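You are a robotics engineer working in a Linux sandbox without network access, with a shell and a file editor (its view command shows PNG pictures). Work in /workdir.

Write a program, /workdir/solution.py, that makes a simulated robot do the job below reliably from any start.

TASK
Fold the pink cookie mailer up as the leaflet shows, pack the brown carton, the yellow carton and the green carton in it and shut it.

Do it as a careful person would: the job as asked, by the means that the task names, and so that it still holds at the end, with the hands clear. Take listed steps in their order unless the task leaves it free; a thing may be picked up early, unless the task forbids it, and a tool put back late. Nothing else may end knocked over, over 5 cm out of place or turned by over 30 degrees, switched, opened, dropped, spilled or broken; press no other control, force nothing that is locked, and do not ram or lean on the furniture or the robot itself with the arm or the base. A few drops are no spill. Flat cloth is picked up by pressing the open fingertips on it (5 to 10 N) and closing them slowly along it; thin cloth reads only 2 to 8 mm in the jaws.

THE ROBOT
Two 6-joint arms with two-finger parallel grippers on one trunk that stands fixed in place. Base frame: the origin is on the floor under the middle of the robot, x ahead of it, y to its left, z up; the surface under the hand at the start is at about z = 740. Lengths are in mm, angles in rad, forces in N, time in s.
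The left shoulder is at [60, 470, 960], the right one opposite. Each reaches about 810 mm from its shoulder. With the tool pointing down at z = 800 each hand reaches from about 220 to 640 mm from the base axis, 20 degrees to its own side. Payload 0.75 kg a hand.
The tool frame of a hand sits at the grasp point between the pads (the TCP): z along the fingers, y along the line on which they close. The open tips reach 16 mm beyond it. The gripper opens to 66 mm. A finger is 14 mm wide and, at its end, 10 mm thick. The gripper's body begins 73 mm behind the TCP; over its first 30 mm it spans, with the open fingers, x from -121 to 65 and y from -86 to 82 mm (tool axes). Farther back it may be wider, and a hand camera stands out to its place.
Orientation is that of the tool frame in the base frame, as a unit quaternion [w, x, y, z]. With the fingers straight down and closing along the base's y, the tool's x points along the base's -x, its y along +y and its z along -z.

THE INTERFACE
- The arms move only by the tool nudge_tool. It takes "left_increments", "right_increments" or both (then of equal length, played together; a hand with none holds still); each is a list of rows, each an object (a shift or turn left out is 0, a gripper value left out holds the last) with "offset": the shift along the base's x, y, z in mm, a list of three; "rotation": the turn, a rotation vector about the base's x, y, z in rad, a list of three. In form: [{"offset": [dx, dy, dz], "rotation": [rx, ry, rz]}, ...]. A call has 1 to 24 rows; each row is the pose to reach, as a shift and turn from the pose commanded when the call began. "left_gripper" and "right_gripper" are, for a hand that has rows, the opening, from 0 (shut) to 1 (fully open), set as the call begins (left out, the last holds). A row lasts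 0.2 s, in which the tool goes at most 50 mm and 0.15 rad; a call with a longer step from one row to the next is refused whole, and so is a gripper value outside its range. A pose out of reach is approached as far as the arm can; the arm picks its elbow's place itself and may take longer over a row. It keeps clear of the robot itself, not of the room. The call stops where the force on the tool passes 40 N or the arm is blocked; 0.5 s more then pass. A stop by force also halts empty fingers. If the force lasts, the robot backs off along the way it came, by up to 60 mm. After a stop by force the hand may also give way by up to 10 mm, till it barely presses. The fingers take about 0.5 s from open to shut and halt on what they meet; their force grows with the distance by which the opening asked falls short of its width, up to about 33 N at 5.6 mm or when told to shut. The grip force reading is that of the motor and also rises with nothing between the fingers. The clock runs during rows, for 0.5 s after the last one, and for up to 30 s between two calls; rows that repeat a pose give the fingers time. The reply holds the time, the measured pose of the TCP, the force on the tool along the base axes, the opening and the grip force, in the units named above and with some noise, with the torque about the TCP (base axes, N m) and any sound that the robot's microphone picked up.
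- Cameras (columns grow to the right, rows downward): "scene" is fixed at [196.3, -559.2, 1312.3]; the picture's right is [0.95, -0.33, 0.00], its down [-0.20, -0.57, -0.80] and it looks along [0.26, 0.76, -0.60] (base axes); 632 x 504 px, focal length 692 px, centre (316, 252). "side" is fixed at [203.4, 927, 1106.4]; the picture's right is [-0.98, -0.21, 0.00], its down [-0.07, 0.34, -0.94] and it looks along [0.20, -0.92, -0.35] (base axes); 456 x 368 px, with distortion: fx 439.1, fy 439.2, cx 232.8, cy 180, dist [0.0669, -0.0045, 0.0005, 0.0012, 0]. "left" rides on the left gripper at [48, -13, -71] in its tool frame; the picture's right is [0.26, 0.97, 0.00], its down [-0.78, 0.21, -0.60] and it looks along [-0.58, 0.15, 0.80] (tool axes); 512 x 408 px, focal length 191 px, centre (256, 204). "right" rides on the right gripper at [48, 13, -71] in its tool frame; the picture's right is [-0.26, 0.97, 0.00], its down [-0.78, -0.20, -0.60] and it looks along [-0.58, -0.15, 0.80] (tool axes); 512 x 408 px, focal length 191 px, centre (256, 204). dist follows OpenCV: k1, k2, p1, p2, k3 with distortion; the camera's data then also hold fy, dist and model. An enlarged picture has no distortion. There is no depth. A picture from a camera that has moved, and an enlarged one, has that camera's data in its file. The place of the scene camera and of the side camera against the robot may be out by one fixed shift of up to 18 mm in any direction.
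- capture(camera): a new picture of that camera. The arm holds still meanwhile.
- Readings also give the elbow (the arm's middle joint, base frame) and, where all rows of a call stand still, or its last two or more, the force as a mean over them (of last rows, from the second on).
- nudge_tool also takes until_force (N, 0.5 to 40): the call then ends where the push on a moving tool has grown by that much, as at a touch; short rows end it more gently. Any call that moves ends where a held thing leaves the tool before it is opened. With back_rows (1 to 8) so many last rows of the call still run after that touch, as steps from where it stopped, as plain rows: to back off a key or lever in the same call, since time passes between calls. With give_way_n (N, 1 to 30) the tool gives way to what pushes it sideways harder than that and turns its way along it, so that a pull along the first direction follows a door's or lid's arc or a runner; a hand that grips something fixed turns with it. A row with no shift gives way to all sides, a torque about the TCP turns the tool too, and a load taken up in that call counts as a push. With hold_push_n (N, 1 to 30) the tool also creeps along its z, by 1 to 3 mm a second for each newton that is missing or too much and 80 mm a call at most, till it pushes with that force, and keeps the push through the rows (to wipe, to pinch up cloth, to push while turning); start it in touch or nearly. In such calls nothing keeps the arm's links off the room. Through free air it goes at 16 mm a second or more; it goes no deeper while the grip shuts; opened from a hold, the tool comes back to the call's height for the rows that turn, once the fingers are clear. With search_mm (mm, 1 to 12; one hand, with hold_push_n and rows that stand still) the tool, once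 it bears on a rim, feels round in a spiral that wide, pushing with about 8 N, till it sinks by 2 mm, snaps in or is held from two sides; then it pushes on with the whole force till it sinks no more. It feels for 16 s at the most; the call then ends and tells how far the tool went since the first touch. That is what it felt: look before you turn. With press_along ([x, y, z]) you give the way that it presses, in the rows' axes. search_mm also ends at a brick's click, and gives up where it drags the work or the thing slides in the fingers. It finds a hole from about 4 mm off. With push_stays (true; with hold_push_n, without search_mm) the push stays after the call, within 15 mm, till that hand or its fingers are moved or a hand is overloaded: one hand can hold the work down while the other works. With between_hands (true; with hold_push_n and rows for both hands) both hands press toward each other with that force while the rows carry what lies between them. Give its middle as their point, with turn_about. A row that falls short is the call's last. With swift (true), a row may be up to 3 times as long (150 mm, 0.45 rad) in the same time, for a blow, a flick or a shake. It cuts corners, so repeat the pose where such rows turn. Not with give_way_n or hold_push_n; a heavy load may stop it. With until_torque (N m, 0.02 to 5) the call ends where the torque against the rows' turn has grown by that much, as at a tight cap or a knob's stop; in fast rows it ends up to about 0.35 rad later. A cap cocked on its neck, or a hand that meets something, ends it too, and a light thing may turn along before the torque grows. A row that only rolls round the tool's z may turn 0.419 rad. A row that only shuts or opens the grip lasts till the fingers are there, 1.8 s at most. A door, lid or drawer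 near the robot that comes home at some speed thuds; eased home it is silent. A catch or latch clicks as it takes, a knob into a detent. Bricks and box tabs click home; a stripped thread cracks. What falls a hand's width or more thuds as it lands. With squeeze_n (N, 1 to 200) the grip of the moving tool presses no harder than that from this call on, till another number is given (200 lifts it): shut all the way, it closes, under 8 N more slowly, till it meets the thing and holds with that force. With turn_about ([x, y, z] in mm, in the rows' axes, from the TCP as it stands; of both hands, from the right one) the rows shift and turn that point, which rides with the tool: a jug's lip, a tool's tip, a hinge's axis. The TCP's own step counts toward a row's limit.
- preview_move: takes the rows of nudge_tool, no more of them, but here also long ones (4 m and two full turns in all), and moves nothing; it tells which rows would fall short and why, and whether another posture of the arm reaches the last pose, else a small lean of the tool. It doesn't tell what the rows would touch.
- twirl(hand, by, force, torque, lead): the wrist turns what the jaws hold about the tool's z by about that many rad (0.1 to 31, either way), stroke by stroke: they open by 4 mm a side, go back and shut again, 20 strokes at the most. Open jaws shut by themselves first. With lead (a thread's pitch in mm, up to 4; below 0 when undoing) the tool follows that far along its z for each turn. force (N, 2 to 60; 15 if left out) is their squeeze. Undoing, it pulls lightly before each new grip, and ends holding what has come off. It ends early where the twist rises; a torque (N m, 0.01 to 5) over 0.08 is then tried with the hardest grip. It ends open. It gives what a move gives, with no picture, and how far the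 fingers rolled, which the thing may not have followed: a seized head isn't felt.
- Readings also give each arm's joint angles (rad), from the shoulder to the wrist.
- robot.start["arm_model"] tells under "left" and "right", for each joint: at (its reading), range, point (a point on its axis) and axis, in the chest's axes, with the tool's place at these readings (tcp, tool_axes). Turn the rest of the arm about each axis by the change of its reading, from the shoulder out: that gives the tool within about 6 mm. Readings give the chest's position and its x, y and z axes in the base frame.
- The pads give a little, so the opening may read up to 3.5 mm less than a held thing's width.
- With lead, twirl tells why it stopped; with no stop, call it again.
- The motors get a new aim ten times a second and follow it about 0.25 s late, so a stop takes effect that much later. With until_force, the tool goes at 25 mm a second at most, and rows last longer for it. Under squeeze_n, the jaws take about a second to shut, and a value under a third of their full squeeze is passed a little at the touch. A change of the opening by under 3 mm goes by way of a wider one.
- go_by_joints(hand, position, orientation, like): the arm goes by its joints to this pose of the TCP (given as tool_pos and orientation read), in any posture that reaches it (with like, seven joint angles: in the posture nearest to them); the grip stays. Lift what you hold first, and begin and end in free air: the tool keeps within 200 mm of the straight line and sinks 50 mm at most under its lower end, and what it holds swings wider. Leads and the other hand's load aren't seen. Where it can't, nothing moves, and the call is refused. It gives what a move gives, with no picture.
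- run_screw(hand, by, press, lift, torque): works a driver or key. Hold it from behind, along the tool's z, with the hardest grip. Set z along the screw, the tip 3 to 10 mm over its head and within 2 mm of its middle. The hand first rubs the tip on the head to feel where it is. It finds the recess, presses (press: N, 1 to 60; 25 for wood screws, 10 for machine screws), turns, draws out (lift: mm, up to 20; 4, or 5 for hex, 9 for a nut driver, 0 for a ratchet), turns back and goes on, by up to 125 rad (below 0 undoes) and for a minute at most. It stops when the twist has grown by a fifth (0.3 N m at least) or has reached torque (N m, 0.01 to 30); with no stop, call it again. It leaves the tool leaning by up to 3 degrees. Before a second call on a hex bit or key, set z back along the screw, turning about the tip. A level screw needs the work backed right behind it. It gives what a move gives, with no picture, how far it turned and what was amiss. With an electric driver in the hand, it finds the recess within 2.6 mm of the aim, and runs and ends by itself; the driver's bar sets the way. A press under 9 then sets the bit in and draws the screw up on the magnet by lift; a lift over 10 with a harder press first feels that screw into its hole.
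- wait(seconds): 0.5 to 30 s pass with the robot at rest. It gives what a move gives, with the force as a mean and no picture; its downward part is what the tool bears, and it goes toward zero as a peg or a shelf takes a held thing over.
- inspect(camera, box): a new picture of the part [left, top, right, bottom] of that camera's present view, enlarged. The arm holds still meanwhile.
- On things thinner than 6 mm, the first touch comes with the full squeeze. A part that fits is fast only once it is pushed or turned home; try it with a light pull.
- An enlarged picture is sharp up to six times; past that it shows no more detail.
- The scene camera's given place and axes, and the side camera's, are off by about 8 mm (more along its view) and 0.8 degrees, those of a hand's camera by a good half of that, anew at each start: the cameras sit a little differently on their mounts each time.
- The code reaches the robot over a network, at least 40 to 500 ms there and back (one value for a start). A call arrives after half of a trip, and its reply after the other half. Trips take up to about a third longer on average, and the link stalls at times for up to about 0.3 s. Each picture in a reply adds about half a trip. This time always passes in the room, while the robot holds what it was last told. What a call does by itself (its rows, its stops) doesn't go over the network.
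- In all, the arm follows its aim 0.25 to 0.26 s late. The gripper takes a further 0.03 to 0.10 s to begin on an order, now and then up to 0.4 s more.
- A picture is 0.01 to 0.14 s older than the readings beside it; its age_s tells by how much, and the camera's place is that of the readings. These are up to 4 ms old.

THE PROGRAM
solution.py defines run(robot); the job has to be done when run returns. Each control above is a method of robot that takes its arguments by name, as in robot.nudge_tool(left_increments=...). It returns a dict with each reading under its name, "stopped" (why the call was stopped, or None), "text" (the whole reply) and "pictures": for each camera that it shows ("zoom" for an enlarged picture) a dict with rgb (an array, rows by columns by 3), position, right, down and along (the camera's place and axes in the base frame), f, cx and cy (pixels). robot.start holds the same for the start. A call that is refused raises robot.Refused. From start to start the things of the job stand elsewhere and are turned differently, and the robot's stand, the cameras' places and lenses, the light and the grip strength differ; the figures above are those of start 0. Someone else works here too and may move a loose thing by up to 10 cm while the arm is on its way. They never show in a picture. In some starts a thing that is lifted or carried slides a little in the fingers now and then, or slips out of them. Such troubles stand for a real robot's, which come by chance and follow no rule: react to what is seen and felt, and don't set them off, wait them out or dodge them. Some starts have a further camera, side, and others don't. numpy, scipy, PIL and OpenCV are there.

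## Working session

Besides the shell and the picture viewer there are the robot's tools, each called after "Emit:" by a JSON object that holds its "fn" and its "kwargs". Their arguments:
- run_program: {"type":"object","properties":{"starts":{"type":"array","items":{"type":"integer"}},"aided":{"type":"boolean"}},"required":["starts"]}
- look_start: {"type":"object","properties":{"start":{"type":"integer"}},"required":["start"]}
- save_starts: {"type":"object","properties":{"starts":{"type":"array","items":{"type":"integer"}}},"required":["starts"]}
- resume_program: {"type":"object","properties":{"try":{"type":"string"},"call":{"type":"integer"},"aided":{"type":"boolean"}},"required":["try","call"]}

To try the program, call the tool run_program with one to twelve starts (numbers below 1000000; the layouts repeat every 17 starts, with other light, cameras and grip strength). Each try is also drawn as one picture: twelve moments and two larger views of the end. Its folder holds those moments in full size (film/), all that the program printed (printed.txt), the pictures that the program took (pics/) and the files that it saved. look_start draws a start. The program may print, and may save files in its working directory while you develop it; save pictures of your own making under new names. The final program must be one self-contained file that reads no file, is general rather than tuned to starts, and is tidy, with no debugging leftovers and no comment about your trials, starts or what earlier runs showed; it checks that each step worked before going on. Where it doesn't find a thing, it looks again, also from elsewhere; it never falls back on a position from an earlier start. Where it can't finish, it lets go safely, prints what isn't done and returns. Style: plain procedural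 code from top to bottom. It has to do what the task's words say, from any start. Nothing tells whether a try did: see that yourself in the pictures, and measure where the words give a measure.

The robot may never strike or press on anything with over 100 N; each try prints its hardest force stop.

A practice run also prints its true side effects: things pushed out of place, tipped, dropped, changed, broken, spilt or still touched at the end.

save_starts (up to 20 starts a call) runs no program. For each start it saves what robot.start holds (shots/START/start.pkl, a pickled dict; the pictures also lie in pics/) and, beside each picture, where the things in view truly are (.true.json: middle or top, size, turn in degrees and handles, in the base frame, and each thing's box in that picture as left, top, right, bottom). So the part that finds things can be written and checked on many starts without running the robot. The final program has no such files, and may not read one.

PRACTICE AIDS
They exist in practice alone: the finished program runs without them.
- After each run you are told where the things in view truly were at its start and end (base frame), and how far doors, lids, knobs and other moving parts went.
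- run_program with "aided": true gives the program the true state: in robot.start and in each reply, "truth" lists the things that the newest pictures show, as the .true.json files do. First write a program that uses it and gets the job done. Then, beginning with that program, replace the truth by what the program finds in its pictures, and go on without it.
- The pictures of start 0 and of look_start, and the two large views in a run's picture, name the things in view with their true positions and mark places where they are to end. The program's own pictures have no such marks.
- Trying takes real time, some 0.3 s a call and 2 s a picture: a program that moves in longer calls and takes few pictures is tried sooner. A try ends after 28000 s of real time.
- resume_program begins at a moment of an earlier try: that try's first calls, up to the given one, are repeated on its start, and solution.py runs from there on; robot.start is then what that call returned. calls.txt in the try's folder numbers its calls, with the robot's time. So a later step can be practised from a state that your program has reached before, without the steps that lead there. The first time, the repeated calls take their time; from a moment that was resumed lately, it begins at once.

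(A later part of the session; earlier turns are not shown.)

```bash
cd /workdir; cat f/p1_arms.py f/p2_model.py
```

```text
"""Folds the pink cookie mailer, packs the three cartons in it and shuts it.

The program looks at the mailer, takes the next step that it still needs, and looks again.

Lengths are in mm, forces in N, angles in degrees and joint angles in rad. The mailer's frame
stands on the table under the middle of its floor: u toward the lid, v to the left, z up.
A waypoint is (place of the TCP, tool axes, force to exert), all in the base frame.
"""
import collections
import itertools
import math
import re
from types import SimpleNamespace

import cv2
import numpy as np
from scipy.optimize import least_squares
from scipy.spatial.transform import Rotation

HANDS = ("left", "right")
SIDE = {"left": 1, "right": -1}
OTHER = {"left": "right", "right": "left"}
TABLE = 740.0
OPEN = 66.0
UP = np.array([0.0, 0.0, 1.0])
ZERO = np.zeros(3)
TIP = np.array([0.0, 0.0, 14.0])
FINGERS_DOWN = np.diag([-1.0, 1.0, -1.0])

job = SimpleNamespace()
arms = {hand: SimpleNamespace() for hand in HANDS}


class Trouble(Exception):
    """A step can't go on as planned."""


def need(ok, why):
    if not ok:
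        raise Trouble(why)


# ---------------------------------------------------------------- geometry

def vec(*values):
    return np.array(values, float)


def norm(v):
    return float(np.linalg.norm(v))


def sin(angle):
    return math.sin(math.radians(angle))


def cos(angle):
    return math.cos(math.radians(angle))


def wrap(angle, period=360):
    return (angle + period / 2) % period - period / 2


def rotation(v):
    x, y, z = v
    angle = math.sqrt(x * x + y * y + z * z) + 1e-12
    k = np.array([[0, -z, y], [z, 0, -x], [-y, x, 0]]) / angle
    return np.eye(3) + math.sin(angle) * k + (1 - math.cos(angle)) * k @ k


def rotvec(axes):
    return Rotation.from_matrix(axes).as_rotvec()


def rx(angle):
    return rotation([math.radians(angle), 0, 0])


def ry(angle):
    return rotation([0, math.radians(angle), 0])


def rz(angle):
    return rotation([0, 0, math.radians(angle)])


def tool_axes(hand, back, out, roll):
    """Fingers down, rolled, then the wrist leant out to its own side and back from the robot."""
    return ry(back) @ rx(-SIDE[hand] * out) @ rz(SIDE[hand] * roll) @ FINGERS_DOWN


def tip_corner(axes, toward):
    """The corner of the shut fingertips that leads in a direction, in tool axes."""
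    x, y, _ = toward @ axes
    return vec(7 * np.sign(x) * (abs(x) > 0.03), 9.7 * np.sign(y) * (abs(y) > 0.03), 14)


# ---------------------------------------------------------------- the arms

JOINTS = [0, 1, 3, 4, 5, 6]
FRICTION = vec(3.2, 8.3, 7.3, 3.5, 4.3, 3) * 1e-3    # rad by which a joint trails its command
SAG = vec(0, 3.1, 2.6, 14, 9, 0) * 1e-3              # rad per N m of the arm's own weight
GIVE = vec(8, 3.5, 3.5, 8, 6.5, 15) * 1e-6           # rad per N mm of outer load
MASSES = vec(0.8, 0.35, 0.4, 0.12, 0.55)


def chain(hand, q):
    """The TCP, the tool axes, and each joint's axis and point, at these joint angles."""
    at, axes, points, tcp, tool = arms[hand].model
    turn, shift = np.eye(3), job.chest
    joint_axes, joint_points = [], []
    for angle, axis, point in zip(q - at, axes, points):
        joint_axes.append(turn @ axis)
        joint_points.append(turn @ point + shift)
        step = rotation(axis * angle)
        shift = shift + turn @ (point - step @ point)
        turn = turn @ step
    return turn @ tcp + shift, turn @ tool, np.array(joint_axes), np.array(joint_points)


def jacobian(hand, q):
    place, axes, joint_axes, points = chain(hand, q)
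    return place, axes, np.vstack([np.cross(joint_axes, place - points).T, joint_axes.T])


def slack(hand, q):
    """How far a command has to lead the joints: against weight, and either way against friction."""
    place, axes, joint_axes, points = chain(hand, q)
    centres = np.vstack([(points[1:4] + points[2:5]) / 2, points[5], place + axes @ vec(-12, 0, -115)])
    torque = np.zeros(6)
    for j in range(1, 6):
        lever = centres[j - 1:] - points[j]
        moment = joint_axes[j, 0] * lever[:, 1] - joint_axes[j, 1] * lever[:, 0]
        torque[j] = moment @ MASSES[j - 1:] * 9.81e-3
    return SAG * torque, FRICTION + vec(0, 1.6e-3 * abs(torque[1]), 0, 0, 0, 0)


def true_pose(hand, q, fix=None):
    """Where the tool truly is. fix: offsets of the joints, the camera's mount and the shoulder."""
    fix = arms[hand].fix if fix is None else fix
    place, axes = chain(hand, q + fix[:6])[:2]
    return place + fix[12:], axes


def joints_for(hand, place, axes, q):
    """The joint readings, near q, at which the tool truly has this pose."""
    fix = arms[hand].fix
    q = q + fix[:6]
    for _ in range(40):
        now, now_axes, jac = jacobian(hand, q)
        error = np.r_[place - fix[12:] - now, 200 * rotvec(axes @ now_axes.T)]
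        if norm(error) < 0.02:
            break
        jac[3:] *= 200
        step = np.linalg.solve(jac.T @ jac + 10 * np.eye(6), jac.T @ error)
        q = q + step * min(1, 0.4 / np.abs(step).max())
    return q - fix[:6]


def posture(hand, place, axes):
    """Joint readings for a pose, elbow bent and wrist not flipped; None if it is out of reach."""
    arm = arms[hand]
    x, y, _ = place - job.chest - arm.model[2][0]
    heading = -SIDE[hand] * math.atan2(y, x)
    upright = vec(heading, 0.3, 1.5, 0, 1.35, heading)
    for seed in (arm.q, None):
        seed = joints_for(hand, place, FINGERS_DOWN, upright) if seed is None else seed
        q = joints_for(hand, place, axes, seed)
        if q[4] < 0:
            flipped = q * vec(1, 1, 1, 1, -1, 1) + vec(0, 0, 0, math.pi, 0, math.pi)
            q = joints_for(hand, place, axes, flipped)
        q = wrap(q, 2 * math.pi)
        inside = (q > arm.limits[:, 0] + 0.05).all() and (q < arm.limits[:, 1] - 0.03).all()
        if inside and q[2] > 0.25 and q[4] > 0 and norm(true_pose(hand, q)[0] - place) < 0.2:
            return q
    return None


def read_joints(hand):
    return np.array(job.reading[hand + "_joint angles"])[JOINTS]


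def read_pose(hand):
    w, x, y, z = job.reading[hand + "_orientation"]
    return np.array(job.reading[hand + "_tool_pos"], float), Rotation.from_quat([x, y, z, w]).as_matrix()


def measured(hand):
    return true_pose(hand, read_joints(hand))


def width(hand):
    return job.reading[hand + "_grip_width"]


def call(control, **arguments):
    try:
        reply = getattr(job.robot, control)(**arguments)
    except job.robot.Refused as refusal:
        raise Trouble(f"{control} was refused: {refusal}")
    if "left_tool_pos" in reply:
        job.reading = reply
    return reply


def take_up_from_here():
    """Goes on from the poses that the hands stand in; what they are commanded to is no longer known well."""
    for hand, arm in arms.items():
        arm.q, arm.aim = read_joints(hand), (*measured(hand), ZERO)
        arm.lead, arm.bend, arm.lost = np.zeros(6), np.zeros(6), True


def regain(hand):
    """A move by the joints to where the hand is makes its command known again."""
    arm = arms[hand]
    q = arm.q + slack(hand, arm.q)[0]
    place, axes = chain(hand, q)[:2]
    x, y, z, w = Rotation.from_matrix(axes).as_quat()
    try:
        call("go_by_joints", hand=hand, position=place.tolist(), orientation=[w, x, y, z],
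             like=np.insert(q, 2, 0).tolist())
        arm.sent, arm.offset, arm.lost = (place, axes), UP.copy(), False
    except Trouble as trouble:
        print(trouble)


def set_up(robot):
    job.robot, job.reading = robot, robot.start
    job.chest = np.array(robot.start["chest position"], float)
    job.cameras = dict(robot.start["pictures"])
    for hand, arm in arms.items():
        model = robot.start["arm_model"][hand]
        axes = np.array(model["axis"])[JOINTS]
        left, _, right = np.linalg.svd(np.array(model["tool_axes"]).T)
        arm.model = (np.array(model["at"])[JOINTS], axes / np.linalg.norm(axes, axis=1)[:, None],
                     np.array(model["point"])[JOINTS], np.array(model["tcp"]), left @ right)
        arm.limits = np.array(model["range"])[JOINTS]
        place, tool = read_pose(hand)
        camera = job.cameras[hand]
        arm.mount = (tool.T @ (camera["position"] - place), camera_axes(camera) @ tool)
        arm.sent, arm.fix, arm.offset, arm.opening = (place, tool), np.zeros(15), UP.copy(), OPEN
    take_up_from_here()
    for arm in arms.values():
        arm.lost = False


# ---------------------------------------------------------------- moving

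def line(start, end, step=30, count=None, turn=0.12):
    """Waypoints from one to another, the first left out."""
    (p0, a0, f0), (p1, a1, f1) = start, end
    spin = rotvec(a1 @ a0.T)
    length = norm(p1 - p0) + 0.7 * norm(f1 - f0)
    count = count or max(1, math.ceil(length / step), math.ceil(norm(spin) / turn))
    return [(p0 + (p1 - p0) * k, rotation(spin * k) @ a0, f0 + (f1 - f0) * k)
            for k in np.arange(1, count + 1) / count]


def through(hand, waypoints, step):
    path, last = [], arms[hand].aim
    for waypoint in waypoints if isinstance(waypoints, list) else [waypoints]:
        path += line(last, waypoint, step)
        last = waypoint
    return path


def commands(hand, path):
    """Poses to command so that the soft arm follows a path, and whether it ends with a slow move."""
    arm, poses = arms[hand], []
    bent, travel = arm.q + arm.bend, np.zeros(6)
    for place, axes, force in path:
        arm.q = joints_for(hand, place + arm.offset, axes, arm.q)
        arm.bend = GIVE * (jacobian(hand, arm.q)[2].T @ np.r_[force, np.cross(axes @ TIP, force)])
        step = arm.q + arm.bend - bent
        bent = bent + step
        arm.lead = np.clip(arm.lead + step / 0.0015, -1, 1)
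        sag, friction = slack(hand, arm.q)
        command = np.clip(bent + sag + friction * arm.lead, *(arm.limits + (0.015, -0.015)).T)
        poses.append((*chain(hand, command)[:2], ZERO))
        travel = np.where(travel * step >= 0, travel + step, step)
        if norm(place - arm.aim[0]) > 0.5:
            arm.heading = (place - arm.aim[0]) / norm(place - arm.aim[0])
        arm.aim = place, axes, force
    return poses, np.abs(step).max() < 0.02 and (np.abs(travel[:3]) > 0.002).any()


def send(rows, grips, options):
    """Plays rows of commanded poses in calls of the length allowed; returns why it stopped, if it did."""
    for first in range(0, max(map(len, rows.values())), 24):
        arguments = dict(options)
        for hand, poses in rows.items():
            place, axes = arms[hand].sent
            arguments[hand + "_increments"] = [
                {"offset": (p - place).tolist(), "rotation": rotvec(a @ axes.T).tolist()}
                for p, a, _ in poses[first:first + 24]]
            if hand in grips:
                arguments[hand + "_gripper"] = grips[hand] / OPEN
        reply = call("nudge_tool", **arguments)
        if reply["stopped"]:
            for hand, arm in arms.items():
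                arm.sent = read_pose(hand)
            return reply["stopped"]
        short = re.search(r"\w+ hand out of reach.*?row (\d+)", reply["text"])
        for hand, poses in rows.items():
            arms[hand].sent = poses[first:first + (int(short[1]) if short else 24)][-1][:2]
        if short:
            return short[0]
    return None


def play(paths, grips=None, free=False, again=True, **options):
    """Moves the hands along their paths together. free: they touch nothing, so what is missed is learnt."""
    grips = grips or {}
    count = max(map(len, paths.values()))
    paths = {hand: path + [path[-1]] * (count - len(path)) for hand, path in paths.items()}
    plans = {hand: commands(hand, path) for hand, path in paths.items()}
    rows = {hand: [(*arms[hand].sent, ZERO)] for hand in paths}
    for i in range(count):
        parts = max(len(line(rows[hand][-1], plans[hand][0][i], 48, turn=0.145)) for hand in paths)
        for hand in paths:
            rows[hand] += line(rows[hand][-1], plans[hand][0][i], count=parts)
    for hand, opening in grips.items():
        arms[hand].opening = opening
    stopped = send({hand: poses[1:] for hand, poses in rows.items()}, grips, options)
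    if stopped:
        rest = {hand: paths.get(hand, [arms[hand].aim]) for hand in HANDS}
        take_up_from_here()
        need(again and "left the tool" in stopped and not job.carrying, stopped)
        misses = [sum(norm(paths[hand][i][0] - measured(hand)[0]) for hand in paths) for i in range(count)]
        done = int(np.argmin(misses))
        rest = {hand: path[min(done, len(path) - 1):] + path[-1:] for hand, path in rest.items()}
        return play(rest, grips, False, False, **options)
    for hand, (_, slow) in plans.items():
        arm = arms[hand]
        if free and slow and not arm.aim[2].any():
            miss = np.clip(arm.aim[0] - measured(hand)[0], -4, 4)
            arm.offset = np.clip(arm.offset + 0.5 * miss, -12, 12)
    return job.reading


def move(hand, waypoints, step=30, grip=None, **options):
    return play({hand: through(hand, waypoints, step)}, {} if grip is None else {hand: grip}, **options)


def move_both(waypoints, step, **options):
    return play({hand: through(hand, waypoints[hand], step) for hand in HANDS}, **options)


def set_grip(hand, opening, **options):
    return play({hand: [arms[hand].aim]}, {hand: opening}, **options)


def swing(goals, grips=None):
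    """Takes hands through free air to their goals, all joints turning evenly."""
    paths = {}
    for hand, goal in goals.items():
        if arms[hand].lost:
            regain(hand)
        start, end = arms[hand].q, posture(hand, *goal[:2])
        need(end is not None, f"the {hand} hand can't reach {np.round(goal[0])}")
        probe = [(*true_pose(hand, start + (end - start) * k), ZERO) for k in np.linspace(0, 1, 7)]
        pace = max(max(norm(b[0] - a[0]) / 44, norm(rotvec(b[1] @ a[1].T)) / 0.13)
                   for a, b in zip(probe, probe[1:]))
        count = max(1, math.ceil(6 * pace), math.ceil(np.abs(end - start).max() / 0.16))
        paths[hand] = [(*true_pose(hand, start + (end - start) * k), ZERO)
                       for k in np.arange(1, count + 1) / count]
    play(paths, grips, free=True)


def settle(hand):
    """Comes up to the aim again from the same side, with the command corrected, till the tool is on it."""
    arm = arms[hand]
    place, axes, _ = arm.aim
    for _ in range(2):
        miss = place - measured(hand)[0]
        if norm(miss) < 1.6:
            break
        arm.offset = np.clip(arm.offset + 0.8 * miss, -14, 14)
        play({hand: [(place - back * arm.heading, axes, ZERO) for back in (8, 8, 4, 1.5, 0)]})


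def dwell(seconds):
    """A crease that is held bent for a while springs back less."""
    call("wait", seconds=seconds)


def shifted(waypoint, u=0, v=0, z=0, back=0):
    """A waypoint without force, shifted along the mailer's axes and back along the fingers."""
    place, axes, _ = waypoint
    return place + job.axes @ vec(u, v, z) - back * axes[:, 2], axes, ZERO


def pressing(waypoint, force):
    return waypoint[0], waypoint[1], -force * UP


# ---------------------------------------------------------------- the mailer and the cartons

CARD = 2.7
CARTON = vec(72, 40, 28)
COLOURS = ("brown", "yellow", "green")


def build_panels():
    """name -> (parent, point on the crease, the crease's axis, outline), in the flat blank."""
    def mirrored(points):
        return points + [(u, -v) for u, v in points[::-1]]

    panels = {
        "floor": (None, None, None, mirrored([(-51.4, 93.2), (51.4, 93.2)])),
        "front": ("floor", (-51.4, 0), (0, 1),
                  mirrored([(-51.4, 90), (-108.8, 90), (-108.8, 10.5), (-101, 7.5), (-98, 0)])),
        "back": ("floor", (51.4, 0), (0, -1), mirrored([(51.4, 90), (109.4, 90)])),
        "lid": ("back", (109.4, 0), (0, -1), mirrored([(109.4, 82.6), (201.3, 82.6), (201.4, 84), (208.8, 84)])),
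        "tuck": ("lid", (208.8, 0), (0, -1), mirrored(
            [(208.8, 78.4), (237, 78.4), (244.8, 77.2), (253.8, 71.2), (257.7, 65.2), (259.6, 56.8)])),
    }
    ear = [(54.3, 90), (54.3, 133.3), (58.2, 137.2), (90.9, 137.2), (105.3, 111.7), (106.8, 90)]
    wing = [(111.6, 82.6), (113.7, 93.7), (119.7, 104.2), (130.2, 114.7), (141.6, 123.7), (153.3, 131.2),
            (183.9, 131.2), (201.3, 84), (201.3, 82.6)]
    outer = [(-51.4, 93.2), (-52.5, 99.7), (-52.5, 151.6), (52.5, 151.6), (52.5, 99.7), (51.4, 93.2)]
    top = [(-48.3, 151.6), (-48, 158.3), (48, 158.3), (48.3, 151.6)]
    inner = [(-48, 158.3), (-45, 213.3), (-9, 213.3), (-7.5, 216.3), (7.5, 216.3), (9, 213.3), (45, 213.3),
             (48, 158.3)]
    for side, s in SIDE.items():
        for name, parent, crease, outline in (
                ("front ear", "front", 90, [(-u, v) for u, v in ear]), ("back ear", "back", 90, ear),
                ("wing", "lid", 82.2, wing), ("outer", "floor", 93.2, outer),
                ("top", side + " outer", 151.4, top), ("inner", side + " top", 158.3, inner)):
            panels[f"{side} {name}"] = (parent, (0, s * crease), (s, 0), [(u, s * v) for u, v in outline])
    return panels


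PANELS = build_panels()


def panel_frames(angles):
    """name -> (turn, shift) that takes a panel from the flat blank to its folded place."""
    frames = {"floor": (np.eye(3), ZERO)}
    for name, (parent, point, axis, _) in PANELS.items():
        if parent:
            turn, shift = frames[parent]
            pivot = vec(*point, CARD / 2)
            fold = rotation(vec(*axis, 0) * math.radians(angles[name]))
            frames[name] = (turn @ fold, shift + turn @ (pivot - fold @ pivot))
    return frames


def cut_edges(step):
    """Points along the blank's cut edges: panel, place, outward normal, and whether they face a slit."""
    outlines = {name: np.array(panel[3], np.float32) for name, panel in PANELS.items()}

    def on_card(point):
        return any(cv2.pointPolygonTest(o, tuple(map(float, point)), False) >= 0 for o in outlines.values())

    found = []
    for name, outline in outlines.items():
        for a, b in zip(outline, np.roll(outline, -1, 0)):
            length = norm(b - a)
            if length < 5:
                continue
            normal = vec(b[1] - a[1], a[0] - b[0]) / length
            if cv2.pointPolygonTest(outline, tuple(map(float, (a + b) / 2 + 0.3 * normal)), False) > 0:
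                normal = -normal
            count = max(1, int(length / step))
            for point in a + np.outer((np.arange(count) + 0.5) / count, b - a):
                if not on_card(point + normal):
                    found.append((name, vec(*point, CARD), vec(*normal, 0), on_card(point + 5 * normal)))
    return found


RIM = np.array([point for _, point, _, slit in cut_edges(5) if not slit])
RIM_NORMALS = np.array([normal for _, _, normal, slit in cut_edges(5) if not slit])


def set_frame(x, y, yaw):
    job.origin, job.yaw, job.axes = vec(x, y, TABLE), yaw, rz(yaw)


def frame():
    return vec(*job.origin[:2], job.yaw)


def to_base(points):
    return np.asarray(points, float) @ job.axes.T + job.origin


def to_mailer(points):
    return (points - job.origin) @ job.axes


def spot(target, axes, point=TIP, force=ZERO):
    """The waypoint that puts a point of the tool on a target; the rest is in the mailer's frame."""
    axes = job.axes @ axes
    return to_base(target) - axes @ point, axes, job.axes @ force


def where(hand, point=TIP):
    """Where a point of the tool is, in the mailer's frame."""
    place, axes = measured(hand)
    return to_mailer(place + axes @ point)


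# ---------------------------------------------------------------- the hand's bulk

def hand_blocks(hand, opening):
    """The hand as blocks (low corner, high corner) in tool axes; the fingers come first."""
    blocks = []
    for z0, z1, x0, x1, thick in ((0, 14, -9, 8, 9.7), (-15, 0, -15, 11, 13), (-32, -15, -22, 15, 19),
                                  (-57, -32, -30, 27, 27), (-73, -57, -22, 20, 27)):
        blocks.append(((x0, opening / 2, z0), (x1, opening / 2 + thick, z1)))
        blocks.append(((x0, -opening / 2 - thick, z0), (x1, -opening / 2, z1)))
    y = -13 * SIDE[hand]
    return np.array(blocks + [
        ((-24, -82, -97), (20, 82, -73)), ((-42, -82, -101), (32, 82, -95)), ((20, y - 13, -93), (65, y + 13, -68)),
        ((-121, -23, -138), (-68, 23, -93)), ((-70, -20, -136), (-40, 20, -112)),
        ((-44, -24, -132), (16, 24, -86)), ((-32, -32, -235), (32, 32, -130))], float)


def block_edges(low, high, step=9):
    """Points along the edges of a block."""
    ticks = [np.linspace(a, b, max(2, math.ceil((b - a) / step) + 1)) for a, b in zip(low, high)]
    points = np.stack(np.meshgrid(*ticks), -1).reshape(-1, 3)
    return points[((points == low) | (points == high)).sum(1) >= 2]


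def gap_to_blocks(points, blocks):
    """Distance from each point to each block; below 0 inside."""
    over = np.maximum(blocks[:, 0] - points[:, None], points[:, None] - blocks[:, 1])
    return np.linalg.norm(np.maximum(over, 0), axis=2) + np.minimum(over.max(2), 0)


STAND = np.array([[(-200, -560, 775), (187, 560, 848)]], float)


CARTON_EDGES = block_edges(-CARTON / 2, CARTON / 2)


def hand_points(hand, opening):
    return np.vstack([block_edges(*block, 20) for block in hand_blocks(hand, opening)])


def room(hand, waypoint, opening, obstacles):
    """The least gap between a hand at a waypoint and the robot's stand or any of the given points."""
    place, axes, _ = waypoint
    to_stand = gap_to_blocks(hand_points(hand, opening) @ axes.T + place, STAND).min()
    return min(to_stand, gap_to_blocks((obstacles - place) @ axes, hand_blocks(hand, opening)).min())


def mailer_points():
    """Points along the outlines of all panels, in the base frame."""
    points = []
    for name, (turn, shift) in panel_frames(job.angles).items():
        outline = np.c_[PANELS[name][3], np.full(len(PANELS[name][3]), CARD / 2)]
        for a, b in zip(outline, np.roll(outline, -1, 0)):
            points.append(np.linspace(a, b, math.ceil(norm(b - a) / 10), endpoint=False) @ turn.T + shift)
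    return to_base(np.vstack(points))


def carton_points(pose):
    """Points along the edges of a carton that lies at (x, y, yaw) on the table."""
    return CARTON_EDGES @ rz(pose[2]).T + vec(*pose[:2], TABLE + CARTON[2] / 2)
```

```bash
cd /workdir; cat f/p3_calib.py f/p4_look.py f/p4_mcartons.py
```

```text
# ---------------------------------------------------------------- pictures

def camera_axes(camera):
    return np.array([camera["right"], camera["down"], camera["along"]])


def placed(camera, position, axes):
    return dict(camera, position=position, right=axes[0], down=axes[1], along=axes[2])


def hand_camera(hand, q, camera, fix):
    """A hand's camera at its true place for these joint readings."""
    place, axes = true_pose(hand, q, fix)
    position, mount = arms[hand].mount
    return placed(camera, place + axes @ (position + fix[6:9]), mount @ rotation(fix[9:12]).T @ axes.T)


def project(camera, points):
    local = (points - camera["position"]) @ camera_axes(camera).T
    depth = np.maximum(local[..., 2:], 1e-3)
    return local[..., :2] / depth * camera["f"] + (camera["cx"], camera["cy"])


def in_view(camera, pixels, margin=3):
    rows, columns = camera["rgb"].shape[:2]
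    return (pixels > margin).all(-1) & (pixels < (columns - margin, rows - margin)).all(-1)


def sample(image, pixels):
    """The image's values at pixel places, interpolated."""
    grid = np.clip(pixels.reshape(-1, pixels.shape[-2], 2) - 0.5, -1, 5000).astype(np.float32)
    values = cv2.remap(image, grid, None, cv2.INTER_LINEAR, borderMode=cv2.BORDER_REPLICATE)
    return values.reshape(pixels.shape[:-1] + image.shape[2:])


def camera_now(name):
    if name in HANDS:
        return hand_camera(name, read_joints(name), job.cameras[name], arms[name].fix)
    return job.cameras[name]


def picture(name, points=None):
    """A new picture, enlarged around the points if any are given; None if they aren't in view."""
    camera = camera_now(name)
    if points is None:
        reply = call("capture", camera=name)
    else:
        size = np.array(camera["rgb"].shape[1::-1])
        pixels = project(camera, points)
        low, high = np.clip(pixels.min(0), 0, size), np.clip(pixels.max(0), 0, size)
        if (high - low).min() < 12:
            return None
        half = size * np.clip(((high - low) / size).max(), 1 / 6, 1) / 2
        middle = np.clip((low + high) / 2, half, size - half)
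        reply = call("inspect", camera=name, box=[int(x) for x in (*(middle - half), *(middle + half))])
    shot = next(iter(reply["pictures"].values()))
    camera = camera_now(name)
    return dict(placed(shot, camera["position"], camera_axes(camera)), name=name)


def pinkness(rgb):
    smooth = cv2.GaussianBlur(rgb.astype(np.float32), (0, 0), 0.7)
    return (smooth[..., 0] + smooth[..., 2] - 2 * smooth[..., 1]) / (smooth.sum(2) + 150)


def robot_mask(view):
    """1 where the dark robot hides the room, else 0."""
    pink, grey = pinkness(view["rgb"]), view["rgb"].astype(np.float32).mean(2)
    level = 0.45 * np.median(grey[pink > 0.06]) if (pink > 0.06).any() else 60
    dark = cv2.morphologyEx((grey < level).astype(np.uint8), cv2.MORPH_OPEN, np.ones((9, 9)))
    return cv2.dilate(dark, np.ones((5, 5))).astype(np.float32)


def edge_normals(view, points, along, outward):
    """Where edge points lie in a picture, and the edges' outward normals there."""
    pixels = project(view, points)
    tangent = project(view, points + 0.5 * along) - pixels
    normals = np.stack([tangent[:, 1], -tangent[:, 0]], 1)
    normals *= np.sign((normals * (project(view, points + 0.5 * outward) - pixels)).sum(1))[:, None]
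    return pixels, normals / (np.linalg.norm(normals, axis=1)[:, None] + 1e-9)


def strongest_fall(image, pixels, normals, span):
    """The steepest fall of an image along each normal: its place, its height and the value before it."""
    steps = np.arange(-span - 1.5, span + 1.51, 0.25)
    values = sample(image, pixels[:, None] + normals[:, None] * steps[:, None])
    fall = values[:, :-12] - values[:, 12:]
    rows, best = np.arange(len(fall)), fall.argmax(1)
    near = np.abs(np.arange(fall.shape[1]) - best[:, None]) < 8
    weight = np.clip(fall - 0.7 * fall[rows, best][:, None], 0, None) * near
    offset = (weight * steps[6:-6]).sum(1) / (weight.sum(1) + 1e-9)
    return pixels + normals * offset[:, None], fall[rows, best], values[rows, best]


# ---------------------------------------------------------------- finding the flat blank

def table_grid(step):
    xs, ys = np.arange(-60, 860, step), np.arange(-560, 700, step)
    return np.stack([*np.meshgrid(xs, ys), np.full((len(ys), len(xs)), TABLE)], -1)


def search_blank(views):
    """The pose at which the blank's shape best covers the pink on the table, and the share that fits."""
    step, half = 5, 58
    grid = table_grid(step)
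    evidence = np.zeros(grid.shape[:2], np.float32)
    for view in views:
        signs = np.where(robot_mask(view) > 0, 0, np.where(pinkness(view["rgb"]) > 0.035, 1, -1))
        pixels = project(view, grid)
        evidence += sample(signs.astype(np.float32), pixels) * in_view(view, pixels)
    evidence = cv2.copyMakeBorder(np.clip(evidence, -1, 1), *[half] * 4, cv2.BORDER_CONSTANT)
    best = (-1, None)
    for yaw in range(-180, 180, 4):
        shape = np.zeros((2 * half + 1,) * 2, np.uint8)
        for panel in PANELS.values():
            outline = np.array(panel[3]) @ rz(yaw)[:2, :2].T / step + half
            cv2.fillPoly(shape, [np.round(outline).astype(np.int32)], 1)
        template = 2.0 * shape - cv2.dilate(shape, np.ones((9, 9)))
        scores = cv2.matchTemplate(evidence, template.astype(np.float32), cv2.TM_CCORR)
        _, score, _, (column, row) = cv2.minMaxLoc(scores)
        best = max(best, (score / np.abs(template).sum(), (*grid[row, column, :2], yaw)))
    return best[1], best[0]


def rim_hits(view, axes, origin, span):
    """The blank's rim in a picture: points of the rim, their normals and the pixels where they show."""
    if "pink" not in view:
        view.update(pink=pinkness(view["rgb"]), hidden=robot_mask(view))
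    pixels, normals = edge_normals(view, RIM @ axes.T + origin, np.cross(RIM_NORMALS, UP) @ axes.T,
                                   RIM_NORMALS @ axes.T)
    hits, fall, before = strongest_fall(view["pink"], pixels, normals, span)
    ok = in_view(view, pixels) & (fall > 0.025) & (before > 0.04) & (sample(view["hidden"], hits) < 0.5)
    return RIM[ok], normals[ok], hits[ok]


def fit_blank(view, doubt):
    """The flat blank's pose as a camera sees it that may be turned by doubt degrees; None if unseen."""
    signs = np.where(robot_mask(view) > 0, 0, np.where(pinkness(view["rgb"]) > 0.035, 1, -1))
    signs = cv2.GaussianBlur(signs.astype(np.float32), (0, 0), 2)
    ticks, eye = np.linspace(-doubt, doubt, 13), view["position"]
    tilts = np.radians([(a, b, c) for a in ticks for b in ticks for c in ticks[::2]]) @ camera_axes(view)
    turns = Rotation.from_rotvec(tilts).as_matrix()

    def seen(margin):
        points = to_base(RIM + margin * RIM_NORMALS)[::2]
        pixels = project(view, np.einsum("kij,nj->kni", turns, points - eye) + eye)
        return sample(signs, pixels) * in_view(view, pixels)

    best, most = None, 30
    for k in np.argsort(-np.minimum(seen(-6), -seen(8)).sum(1))[:3]:
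        axes, origin = turns[k] @ job.axes, turns[k] @ (job.origin - eye) + eye
        for span in (16, 10, 7, 5, 3, 2, 1.5):
            points, normals, hits = rim_hits(view, axes, origin, span)
            if len(points) < 20:
                break
            points = points @ axes.T + origin
            middle = points.mean(0)

            def misses(x):
                moved = (points - middle) @ rotation(x[3:] / 200).T + middle + x[:3]
                return np.r_[((project(view, moved) - hits) * normals).sum(1), 0.02 * x]

            fit = least_squares(misses, np.zeros(6), loss="cauchy", f_scale=max(0.4, span / 5))
            turn = rotation(fit.x[3:] / 200)
            axes, origin = turn @ axes, turn @ (origin - middle) + middle + fit.x[:3]
        else:
            good = (np.abs(fit.fun[:-6]) < 0.7).sum()
            if good > most:
                best, most = (axes, origin), good
    return best


# ---------------------------------------------------------------- calibration

CALIBRATION_POSES = [(0, 0, 0), (40, 10, 40), (15, -30, 85), (-20, 10, 60), (10, -40, 0), (45, -15, -40),
                     (15, 15, -85), (-15, -25, -50)]
FIX_SPREAD = vec(0.015, 0.015, 0.015, 0.05, 0.05, 0.08, 5, 5, 5, 0.01, 0.01, 0.01, 1, 1, 1.5)


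def finger_hits(hand, view):
    """The edges of the open fingertips in the hand's own picture, as rim_hits gives them."""
    points, along, outward = [], [], []
    for s in (1, -1):
        half = width(hand) / 2
        a, b, c = vec(4.9, s * (half + 1.2), 15), vec(4.9, s * half, 15), vec(-4.9, s * half, 15)
        for start, end in ((a + vec(2.24, s * 4.97, -11), a), (b, c), (c, c + vec(-6.37, s * 1.68, -16))):
            for k in np.linspace(0.08, 0.92, 10):
                points.append(start + (end - start) * k)
                along.append((end - start) / norm(end - start))
                outward.append(points[-1] - vec(0, s * (half + 3.5), 6))
    points, along, outward = map(np.array, (points, along, outward))
    place, axes = measured(hand)
    dark = -cv2.GaussianBlur(view["rgb"].astype(np.float32).mean(2), (0, 0), 0.7)
    scale = view["f"] / 190

    def edges(shift):
        return edge_normals(view, points @ axes.T + place + shift, along @ axes.T, outward @ axes.T)

    def contrast(shift):
        pixels, normals = edges(shift)
        step = 2.2 * scale * normals
        return np.minimum(sample(dark, pixels - step) - sample(dark, pixels + step), 40).mean()

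    ticks = np.arange(-10, 10.1, 1.25)
    shift = max((vec(a, b, c) @ camera_axes(view) for a in ticks for b in ticks for c in (-6, 0, 6)), key=contrast)
    for span in (3, 1.5, 1, 1):
        pixels, normals = edges(shift)
        hits, fall, _ = strongest_fall(dark, pixels, normals, span * scale)
        ok = (fall > 12) & in_view(view, pixels)
        if ok.sum() < 8:
            break
        shift = least_squares(lambda x: ((edges(x)[0] - hits) * normals).sum(1)[ok] / scale, shift,
                              loss="cauchy", f_scale=0.3).x
    return points[ok], normals[ok] / scale, hits[ok]


def calibration_pose(hand, out, back, roll, chance):
    """A pose near that leaning from which the hand sees the blank and is well clear of everything."""
    s = SIDE[hand]
    bulk = hand_blocks(hand, OPEN).reshape(-1, 3)
    for tries in range(2000):
        jitter = chance.normal(size=3) * tries / 30
        axes = rx(-s * (out + jitter[0])) @ ry(back + jitter[1]) @ rz(s * roll + jitter[2]) @ FINGERS_DOWN
        place = job.origin + chance.uniform((-80, -80, 100), (100, 220, 140)) * vec(1, s, 1)
        x, _, z = (bulk @ axes.T + place).T
        if z.min() < TABLE + 60 or x.max() > 560 or ((x < 230) & (z < TABLE + 150)).any():
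            continue
        eye, ray = place + axes @ arms[hand].mount[0], axes @ vec(-0.3, 0.08 * s, 0.95)
        u, v, _ = to_mailer(eye + ray * (TABLE - eye[2]) / ray[2])
        if -50 < u < 150 and abs(v) < 130:
            q = posture(hand, place, axes)
            if q is not None and q[4] > 0.3:
                return place, axes, ZERO
    return None


def fit_fixes(sights):
    """Fits both arms' offsets and the blank's pose to all sights; returns the share of each that fits."""
    start = np.r_[arms["left"].fix, arms["right"].fix, frame(), 0]

    def misses(x):
        found = []
        for hand, q, view, of_fingers, (points, normals, hits) in sights:
            fix = x[:15] if hand == "left" else x[15:30]
            place, axes = true_pose(hand, q, fix) if of_fingers else (vec(*x[30:32], TABLE + x[33]), rz(x[32]))
            pixels = project(hand_camera(hand, q, view, fix), points @ axes.T + place)
            found.append(((pixels - hits) * normals).sum(1) * (1 if of_fingers else 0.5))
        return found

    spread, centre = np.r_[FIX_SPREAD, FIX_SPREAD, 50, 50, 20, 2], np.r_[np.zeros(30), start[30:]]
    x = least_squares(lambda x: np.concatenate([0.7 * (x - centre) / spread, *misses(x)]), start, loss="soft_l1",
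                      f_scale=0.5, x_scale=np.r_[FIX_SPREAD, FIX_SPREAD, 10, 10, 1, 2], max_nfev=30).x
    arms["left"].fix, arms["right"].fix = x[:15] - np.r_[np.zeros(14), x[33]], x[15:30] - np.r_[np.zeros(14), x[33]]
    set_frame(*x[30:33])
    for hand, arm in arms.items():
        arm.aim = (*true_pose(hand, arm.q), ZERO)
    return [np.mean(np.abs(miss) < 1.2) for miss in misses(x) if len(miss)]


def parked(hand):
    return vec(320, SIDE[hand] * 340, TABLE + 260), tool_axes(hand, 0, 0, -45), ZERO


def fixed_cameras():
    return [name for name in job.cameras if name not in HANDS]


def fixed_views_of_blank():
    views = [picture(name, to_base(RIM + 45 * RIM_NORMALS)) for name in fixed_cameras()]
    return [view for view in views if view]


def find_blank():
    """Finds the flat blank roughly, with the fixed cameras or else from above with the hands."""
    swing({hand: parked(hand) for hand in HANDS})
    views = [picture("scene")]
    pose, share = search_blank(views)
    for y in (130, 300, -50):
        if share > 0.55:
            break
        hand = "left" if y > 0 else "right"
        swing({hand: (vec(370, y, TABLE + 300), FINGERS_DOWN, ZERO), OTHER[hand]: parked(OTHER[hand])})
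        pose, share = max((pose, share), search_blank([picture("scene")]), search_blank([picture(hand)]),
                          key=lambda found: found[1])
    need(share > 0.3, "the flat mailer isn't to be seen")
    set_frame(*pose)


def calibrate():
    """Learns where fingers and cameras truly are, from how they see the flat blank."""
    find_blank()
    chance, sights = np.random.default_rng(1), []

    def sight(hand):
        view = picture(hand)
        pose = fit_blank(view, 9)
        if pose:
            sights.append((hand, read_joints(hand), view, False, rim_hits(view, *pose, 1.5)))
        return view

    for hand in HANDS:
        swing({hand: viewpoint(hand), OTHER[hand]: parked(OTHER[hand])})
        sight(hand)
        for i, leaning in enumerate(CALIBRATION_POSES):
            pose = calibration_pose(hand, *leaning, chance)
            if pose:
                swing({hand: pose})
                view = sight(hand)
                if i % 4 == 0:
                    sights.append((hand, read_joints(hand), view, True, finger_hits(hand, view)))
        place, axes = measured(hand)
        view = picture(hand, vec((0, -55, 15), (0, 55, 15), (-25, 0, 0), (25, 0, 0)) @ axes.T + place)
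        sights.append((hand, read_joints(hand), view, True, finger_hits(hand, view)))
        move(hand, shifted(arms[hand].aim, z=80), free=True)
    swing({hand: parked(hand) for hand in HANDS})
    for hand in HANDS:
        need(sum(s[0] == hand and not s[3] for s in sights) >= 4, f"the {hand} camera saw too little of the mailer")
    shares = fit_fixes(sights)
    need(np.mean(np.array(shares) > 0.6) > 0.8, "the pictures of the flat mailer don't agree")
    job.trusted = list(HANDS)
    for view in fixed_views_of_blank():
        pose = fit_blank(view, 3)
        if pose:
            turn = job.axes @ pose[0].T
            position = turn @ (view["position"] - pose[1]) + job.origin
            if norm(position - view["position"]) < 70:
                job.cameras[view["name"]] = placed(job.cameras[view["name"]], position, camera_axes(view) @ turn.T)
                job.trusted.append(view["name"])




# ---------------------------------------------------------------- looking at the mailer

def viewpoint(hand, busy=False):
    """A pose from which a hand's camera has a free view of the mailer; busy: the other hand is at work."""
    s, other = SIDE[hand], OTHER[hand]
    place, axes, _ = arms[other].aim
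    obstacles = hand_points(other, arms[other].opening) @ axes.T + place + (0 if busy else 1000 * UP)
    for turn, lean, distance in ((35, 30, 300), (20, 35, 310), (0, 38, 320), (-20, 38, 320), (0, 45, 370)):
        axes = rz(s * turn) @ tool_axes(hand, 0, lean, -90)
        ray = rz(s * turn) @ vec(0, -s * sin(lean + 13), -cos(lean + 13))
        pose = (to_base((10, 0, 50)) - distance * ray - axes @ arms[hand].mount[0], axes, ZERO)
        q = posture(hand, *pose[:2])
        if q is not None and q[4] > 0.35 and room(hand, pose, OPEN, obstacles) > 45:
            return pose
    return parked(hand)


def expect(angles):
    job.angles.update(angles)
    job.changed.update(angles)


def views_of_mailer(cameras):
    points = mailer_points()
    points = np.vstack([points + 25 * way for way in np.vstack([np.eye(3), -np.eye(3)])])
    views = [picture(name, points) for name in cameras]
    return [view for view in views if view]


def look(hands=HANDS):
    swing({hand: viewpoint(hand, len(hands) == 1) for hand in hands}, {hand: OPEN for hand in hands})
    track(views_of_mailer([name for name in job.trusted if name in hands or name not in HANDS]))


def confirm(hand):
    track(views_of_mailer([hand, "scene"]), True)


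def track(views, quick=False):
    pass


# ---------------------------------------------------------------- looking at the cartons

CARTON_TINTS = {"brown": (17, 9, 0.36), "yellow": (40, 6, 0.6), "green": (113, 28, 0.36)}    # hue, leeway, saturation
CARTON_VIEWPOINTS = (("right", -330), ("right", -205), ("right", -80))
SPARE_VIEWPOINTS = (("right", -430), ("right", 20), ("left", 130), ("left", 260), ("left", 390))


def carton_maps(view, colour):
    """How much each pixel looks like a carton's colour, like its label, and like the robot."""
    rgb = cv2.GaussianBlur(view["rgb"].astype(np.float32), (0, 0), 0.6)
    brightest = rgb.max(2)
    grey = (brightest > 70) & (rgb.min(2) > 0.72 * brightest) & (pinkness(rgb) < 0.02)
    rgb /= np.median(rgb[grey], 0) if grey.any() else 130
    hue, saturation, value = cv2.split(cv2.cvtColor(rgb, cv2.COLOR_RGB2HSV))
    tint, leeway, depth = CARTON_TINTS[colour]
    own = np.clip(2.5 - 1.5 * np.abs(wrap(hue - tint)) / leeway, 0, 1) * np.clip(1.5 * saturation / depth - 0.5, 0, 1)
    own *= (value * saturation > 0.055) & ((value < 0.85) | (colour != "brown"))
    label = np.clip(6 * (value - 1.08), 0, 1) * (saturation < 0.3)
    robot = ((value < 0.42) & (value * saturation < 0.055)).astype(np.uint8)
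    robot = cv2.morphologyEx(robot, cv2.MORPH_OPEN, np.ones((7, 7)))
    return np.dstack([own, label, robot]).astype(np.float32)


def cuboid_edges(size):
    """Points along a cuboid's edges, and the normals of the two faces that meet at each."""
    found = []
    for along, (a, b) in enumerate(((1, 2), (0, 2), (0, 1))):
        for first, second in itertools.product(np.outer((1, -1), np.eye(3)[a]), np.outer((1, -1), np.eye(3)[b])):
            count = round(size[along] / 11)
            for k in (np.arange(count) + 0.5) / count * 2 - 1:
                found.append(((first + second + k * np.eye(3)[along]) * size / 2, first, second))
    return map(np.array, zip(*found))


def outline_match(view, maps, size, poses, margin):
    """For each pose (x, y, yaw), the share of a carton's outline that shows in a picture."""
    points, first, second = cuboid_edges(size)
    turns = Rotation.from_euler("z", poses[:, 2:], degrees=True).as_matrix()
    middles = np.c_[poses[:, :2], np.full(len(poses), TABLE + size[2] / 2)]
    rays = (view["position"] - middles)[:, None] @ turns - points
    outline = ((rays * first).sum(2) > 0) != ((rays * second).sum(2) > 0)
    inside, outside = (project(view, (points + step * (first + second)) @ turns.swapaxes(1, 2) + middles[:, None])
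                       for step in (-margin, margin))
    inner, outer = sample(maps, inside), sample(maps, outside)
    contrast = np.minimum(inner[..., 0] + 0.6 * inner[..., 1], 1) - outer[..., 0] - 0.3 * outer[..., 1]
    seen = outline & in_view(view, outside)
    tinted = np.minimum(1, 3 * (inner[..., 0] * seen).sum(1) / outline.sum(1))
    return tinted * (contrast * seen * (1 - 0.7 * outer[..., 2])).sum(1) / outline.sum(1)


def fit_carton(views, maps, size, place):
    """The pose near a place at which a carton suits the pictures best, and how well the best picture shows it."""
    pose = vec(*place, 0)
    for margin, step, count, turn, turns in ((4, 6, 5, 15, 6), (2.5, 2, 3, 4, 3), (1.3, 0.7, 3, 1, 3)):
        shifts, yaws = step * np.arange(-count, count + 1), turn * np.arange(-turns, turns + 1)
        poses = pose + np.array(list(itertools.product(shifts, shifts, yaws)))
        pose = poses[sum(outline_match(v, m, size, poses, margin) for v, m in zip(views, maps)).argmax()]
    return max(outline_match(v, m, size, pose[None], 2.5)[0] for v, m in zip(views, maps)), pose


def search_carton(views, colour):
    """The pose of a carton, flat or on its side, wherever it shows in the pictures; None if it doesn't."""
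    maps, grid = [carton_maps(view, colour) for view in views], table_grid(5) + 24 * UP
    evidence = np.zeros(grid.shape[:2], np.float32)
    for view, found in zip(views, maps):
        pixels = project(view, grid)
        evidence = np.maximum(evidence, cv2.blur(sample(found, pixels)[..., 0] * in_view(view, pixels), (7, 7)))
    evidence *= (np.abs(grid[..., 0] - 440) < 260) & (np.abs(grid[..., 1]) < 470)
    evidence = cv2.GaussianBlur(evidence, (0, 0), 2)
    best = (0.4, None)
    for _ in range(6):
        _, peak, _, (column, row) = cv2.minMaxLoc(evidence)
        if peak < 0.12 or best[0] > 0.72:
            break
        cv2.circle(evidence, (column, row), 9, 0, -1)
        for size, handicap in ((CARTON, 0), (CARTON[[0, 2, 1]], 0.05)):
            share, pose = fit_carton(views, maps, size, grid[row, column, :2])
            best = max(best, (share - handicap, pose), key=lambda found: found[0])
    return best[1]


def view_from_above(hand, y):
    axes = tool_axes(hand, 0, 0, -90)
    swing({hand: (vec(400, y, TABLE + 260), axes, ZERO), OTHER[hand]: parked(OTHER[hand])}, {hand: OPEN})
    return picture(hand)


def lies_in_mailer(pose):
    u, v, _ = to_mailer(vec(*pose[:2], TABLE))
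    return abs(u) < 22 and abs(v) < 68 and abs(wrap(pose[2] - job.yaw, 180)) < 30


def find_cartons():
    views = [view_from_above(*viewpoint) for viewpoint in CARTON_VIEWPOINTS]
    poses = {colour: search_carton(views, colour) for colour in COLOURS}
    for viewpoint in SPARE_VIEWPOINTS:
        unseen = [colour for colour, pose in poses.items() if pose is None]
        if unseen:
            views = [view_from_above(*viewpoint)] + [picture(name) for name in job.trusted if name not in HANDS]
            poses.update({colour: search_carton(views, colour) for colour in unseen})
    for colour, pose in poses.items():
        need(pose is not None, f"the {colour} carton isn't to be seen")
    job.cartons = poses
    job.packed = [colour for colour in COLOURS if lies_in_mailer(poses[colour])]


def look_at_carton(colour):
    """The pose of a carton as the right hand sees it from just above."""
    known = job.cartons[colour]
    view = picture("right", vec(*known[:2], TABLE + 14) + 75 * np.vstack([np.eye(3), -np.eye(3)]))
    pose = view and search_carton([view], colour)
    need(pose is not None, f"the {colour} carton isn't where it was")
    pose[2] = known[2] + wrap(pose[2] - known[2], 180)
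    need(norm(pose - known) < 15, f"the {colour} carton has moved")
    return pose
```

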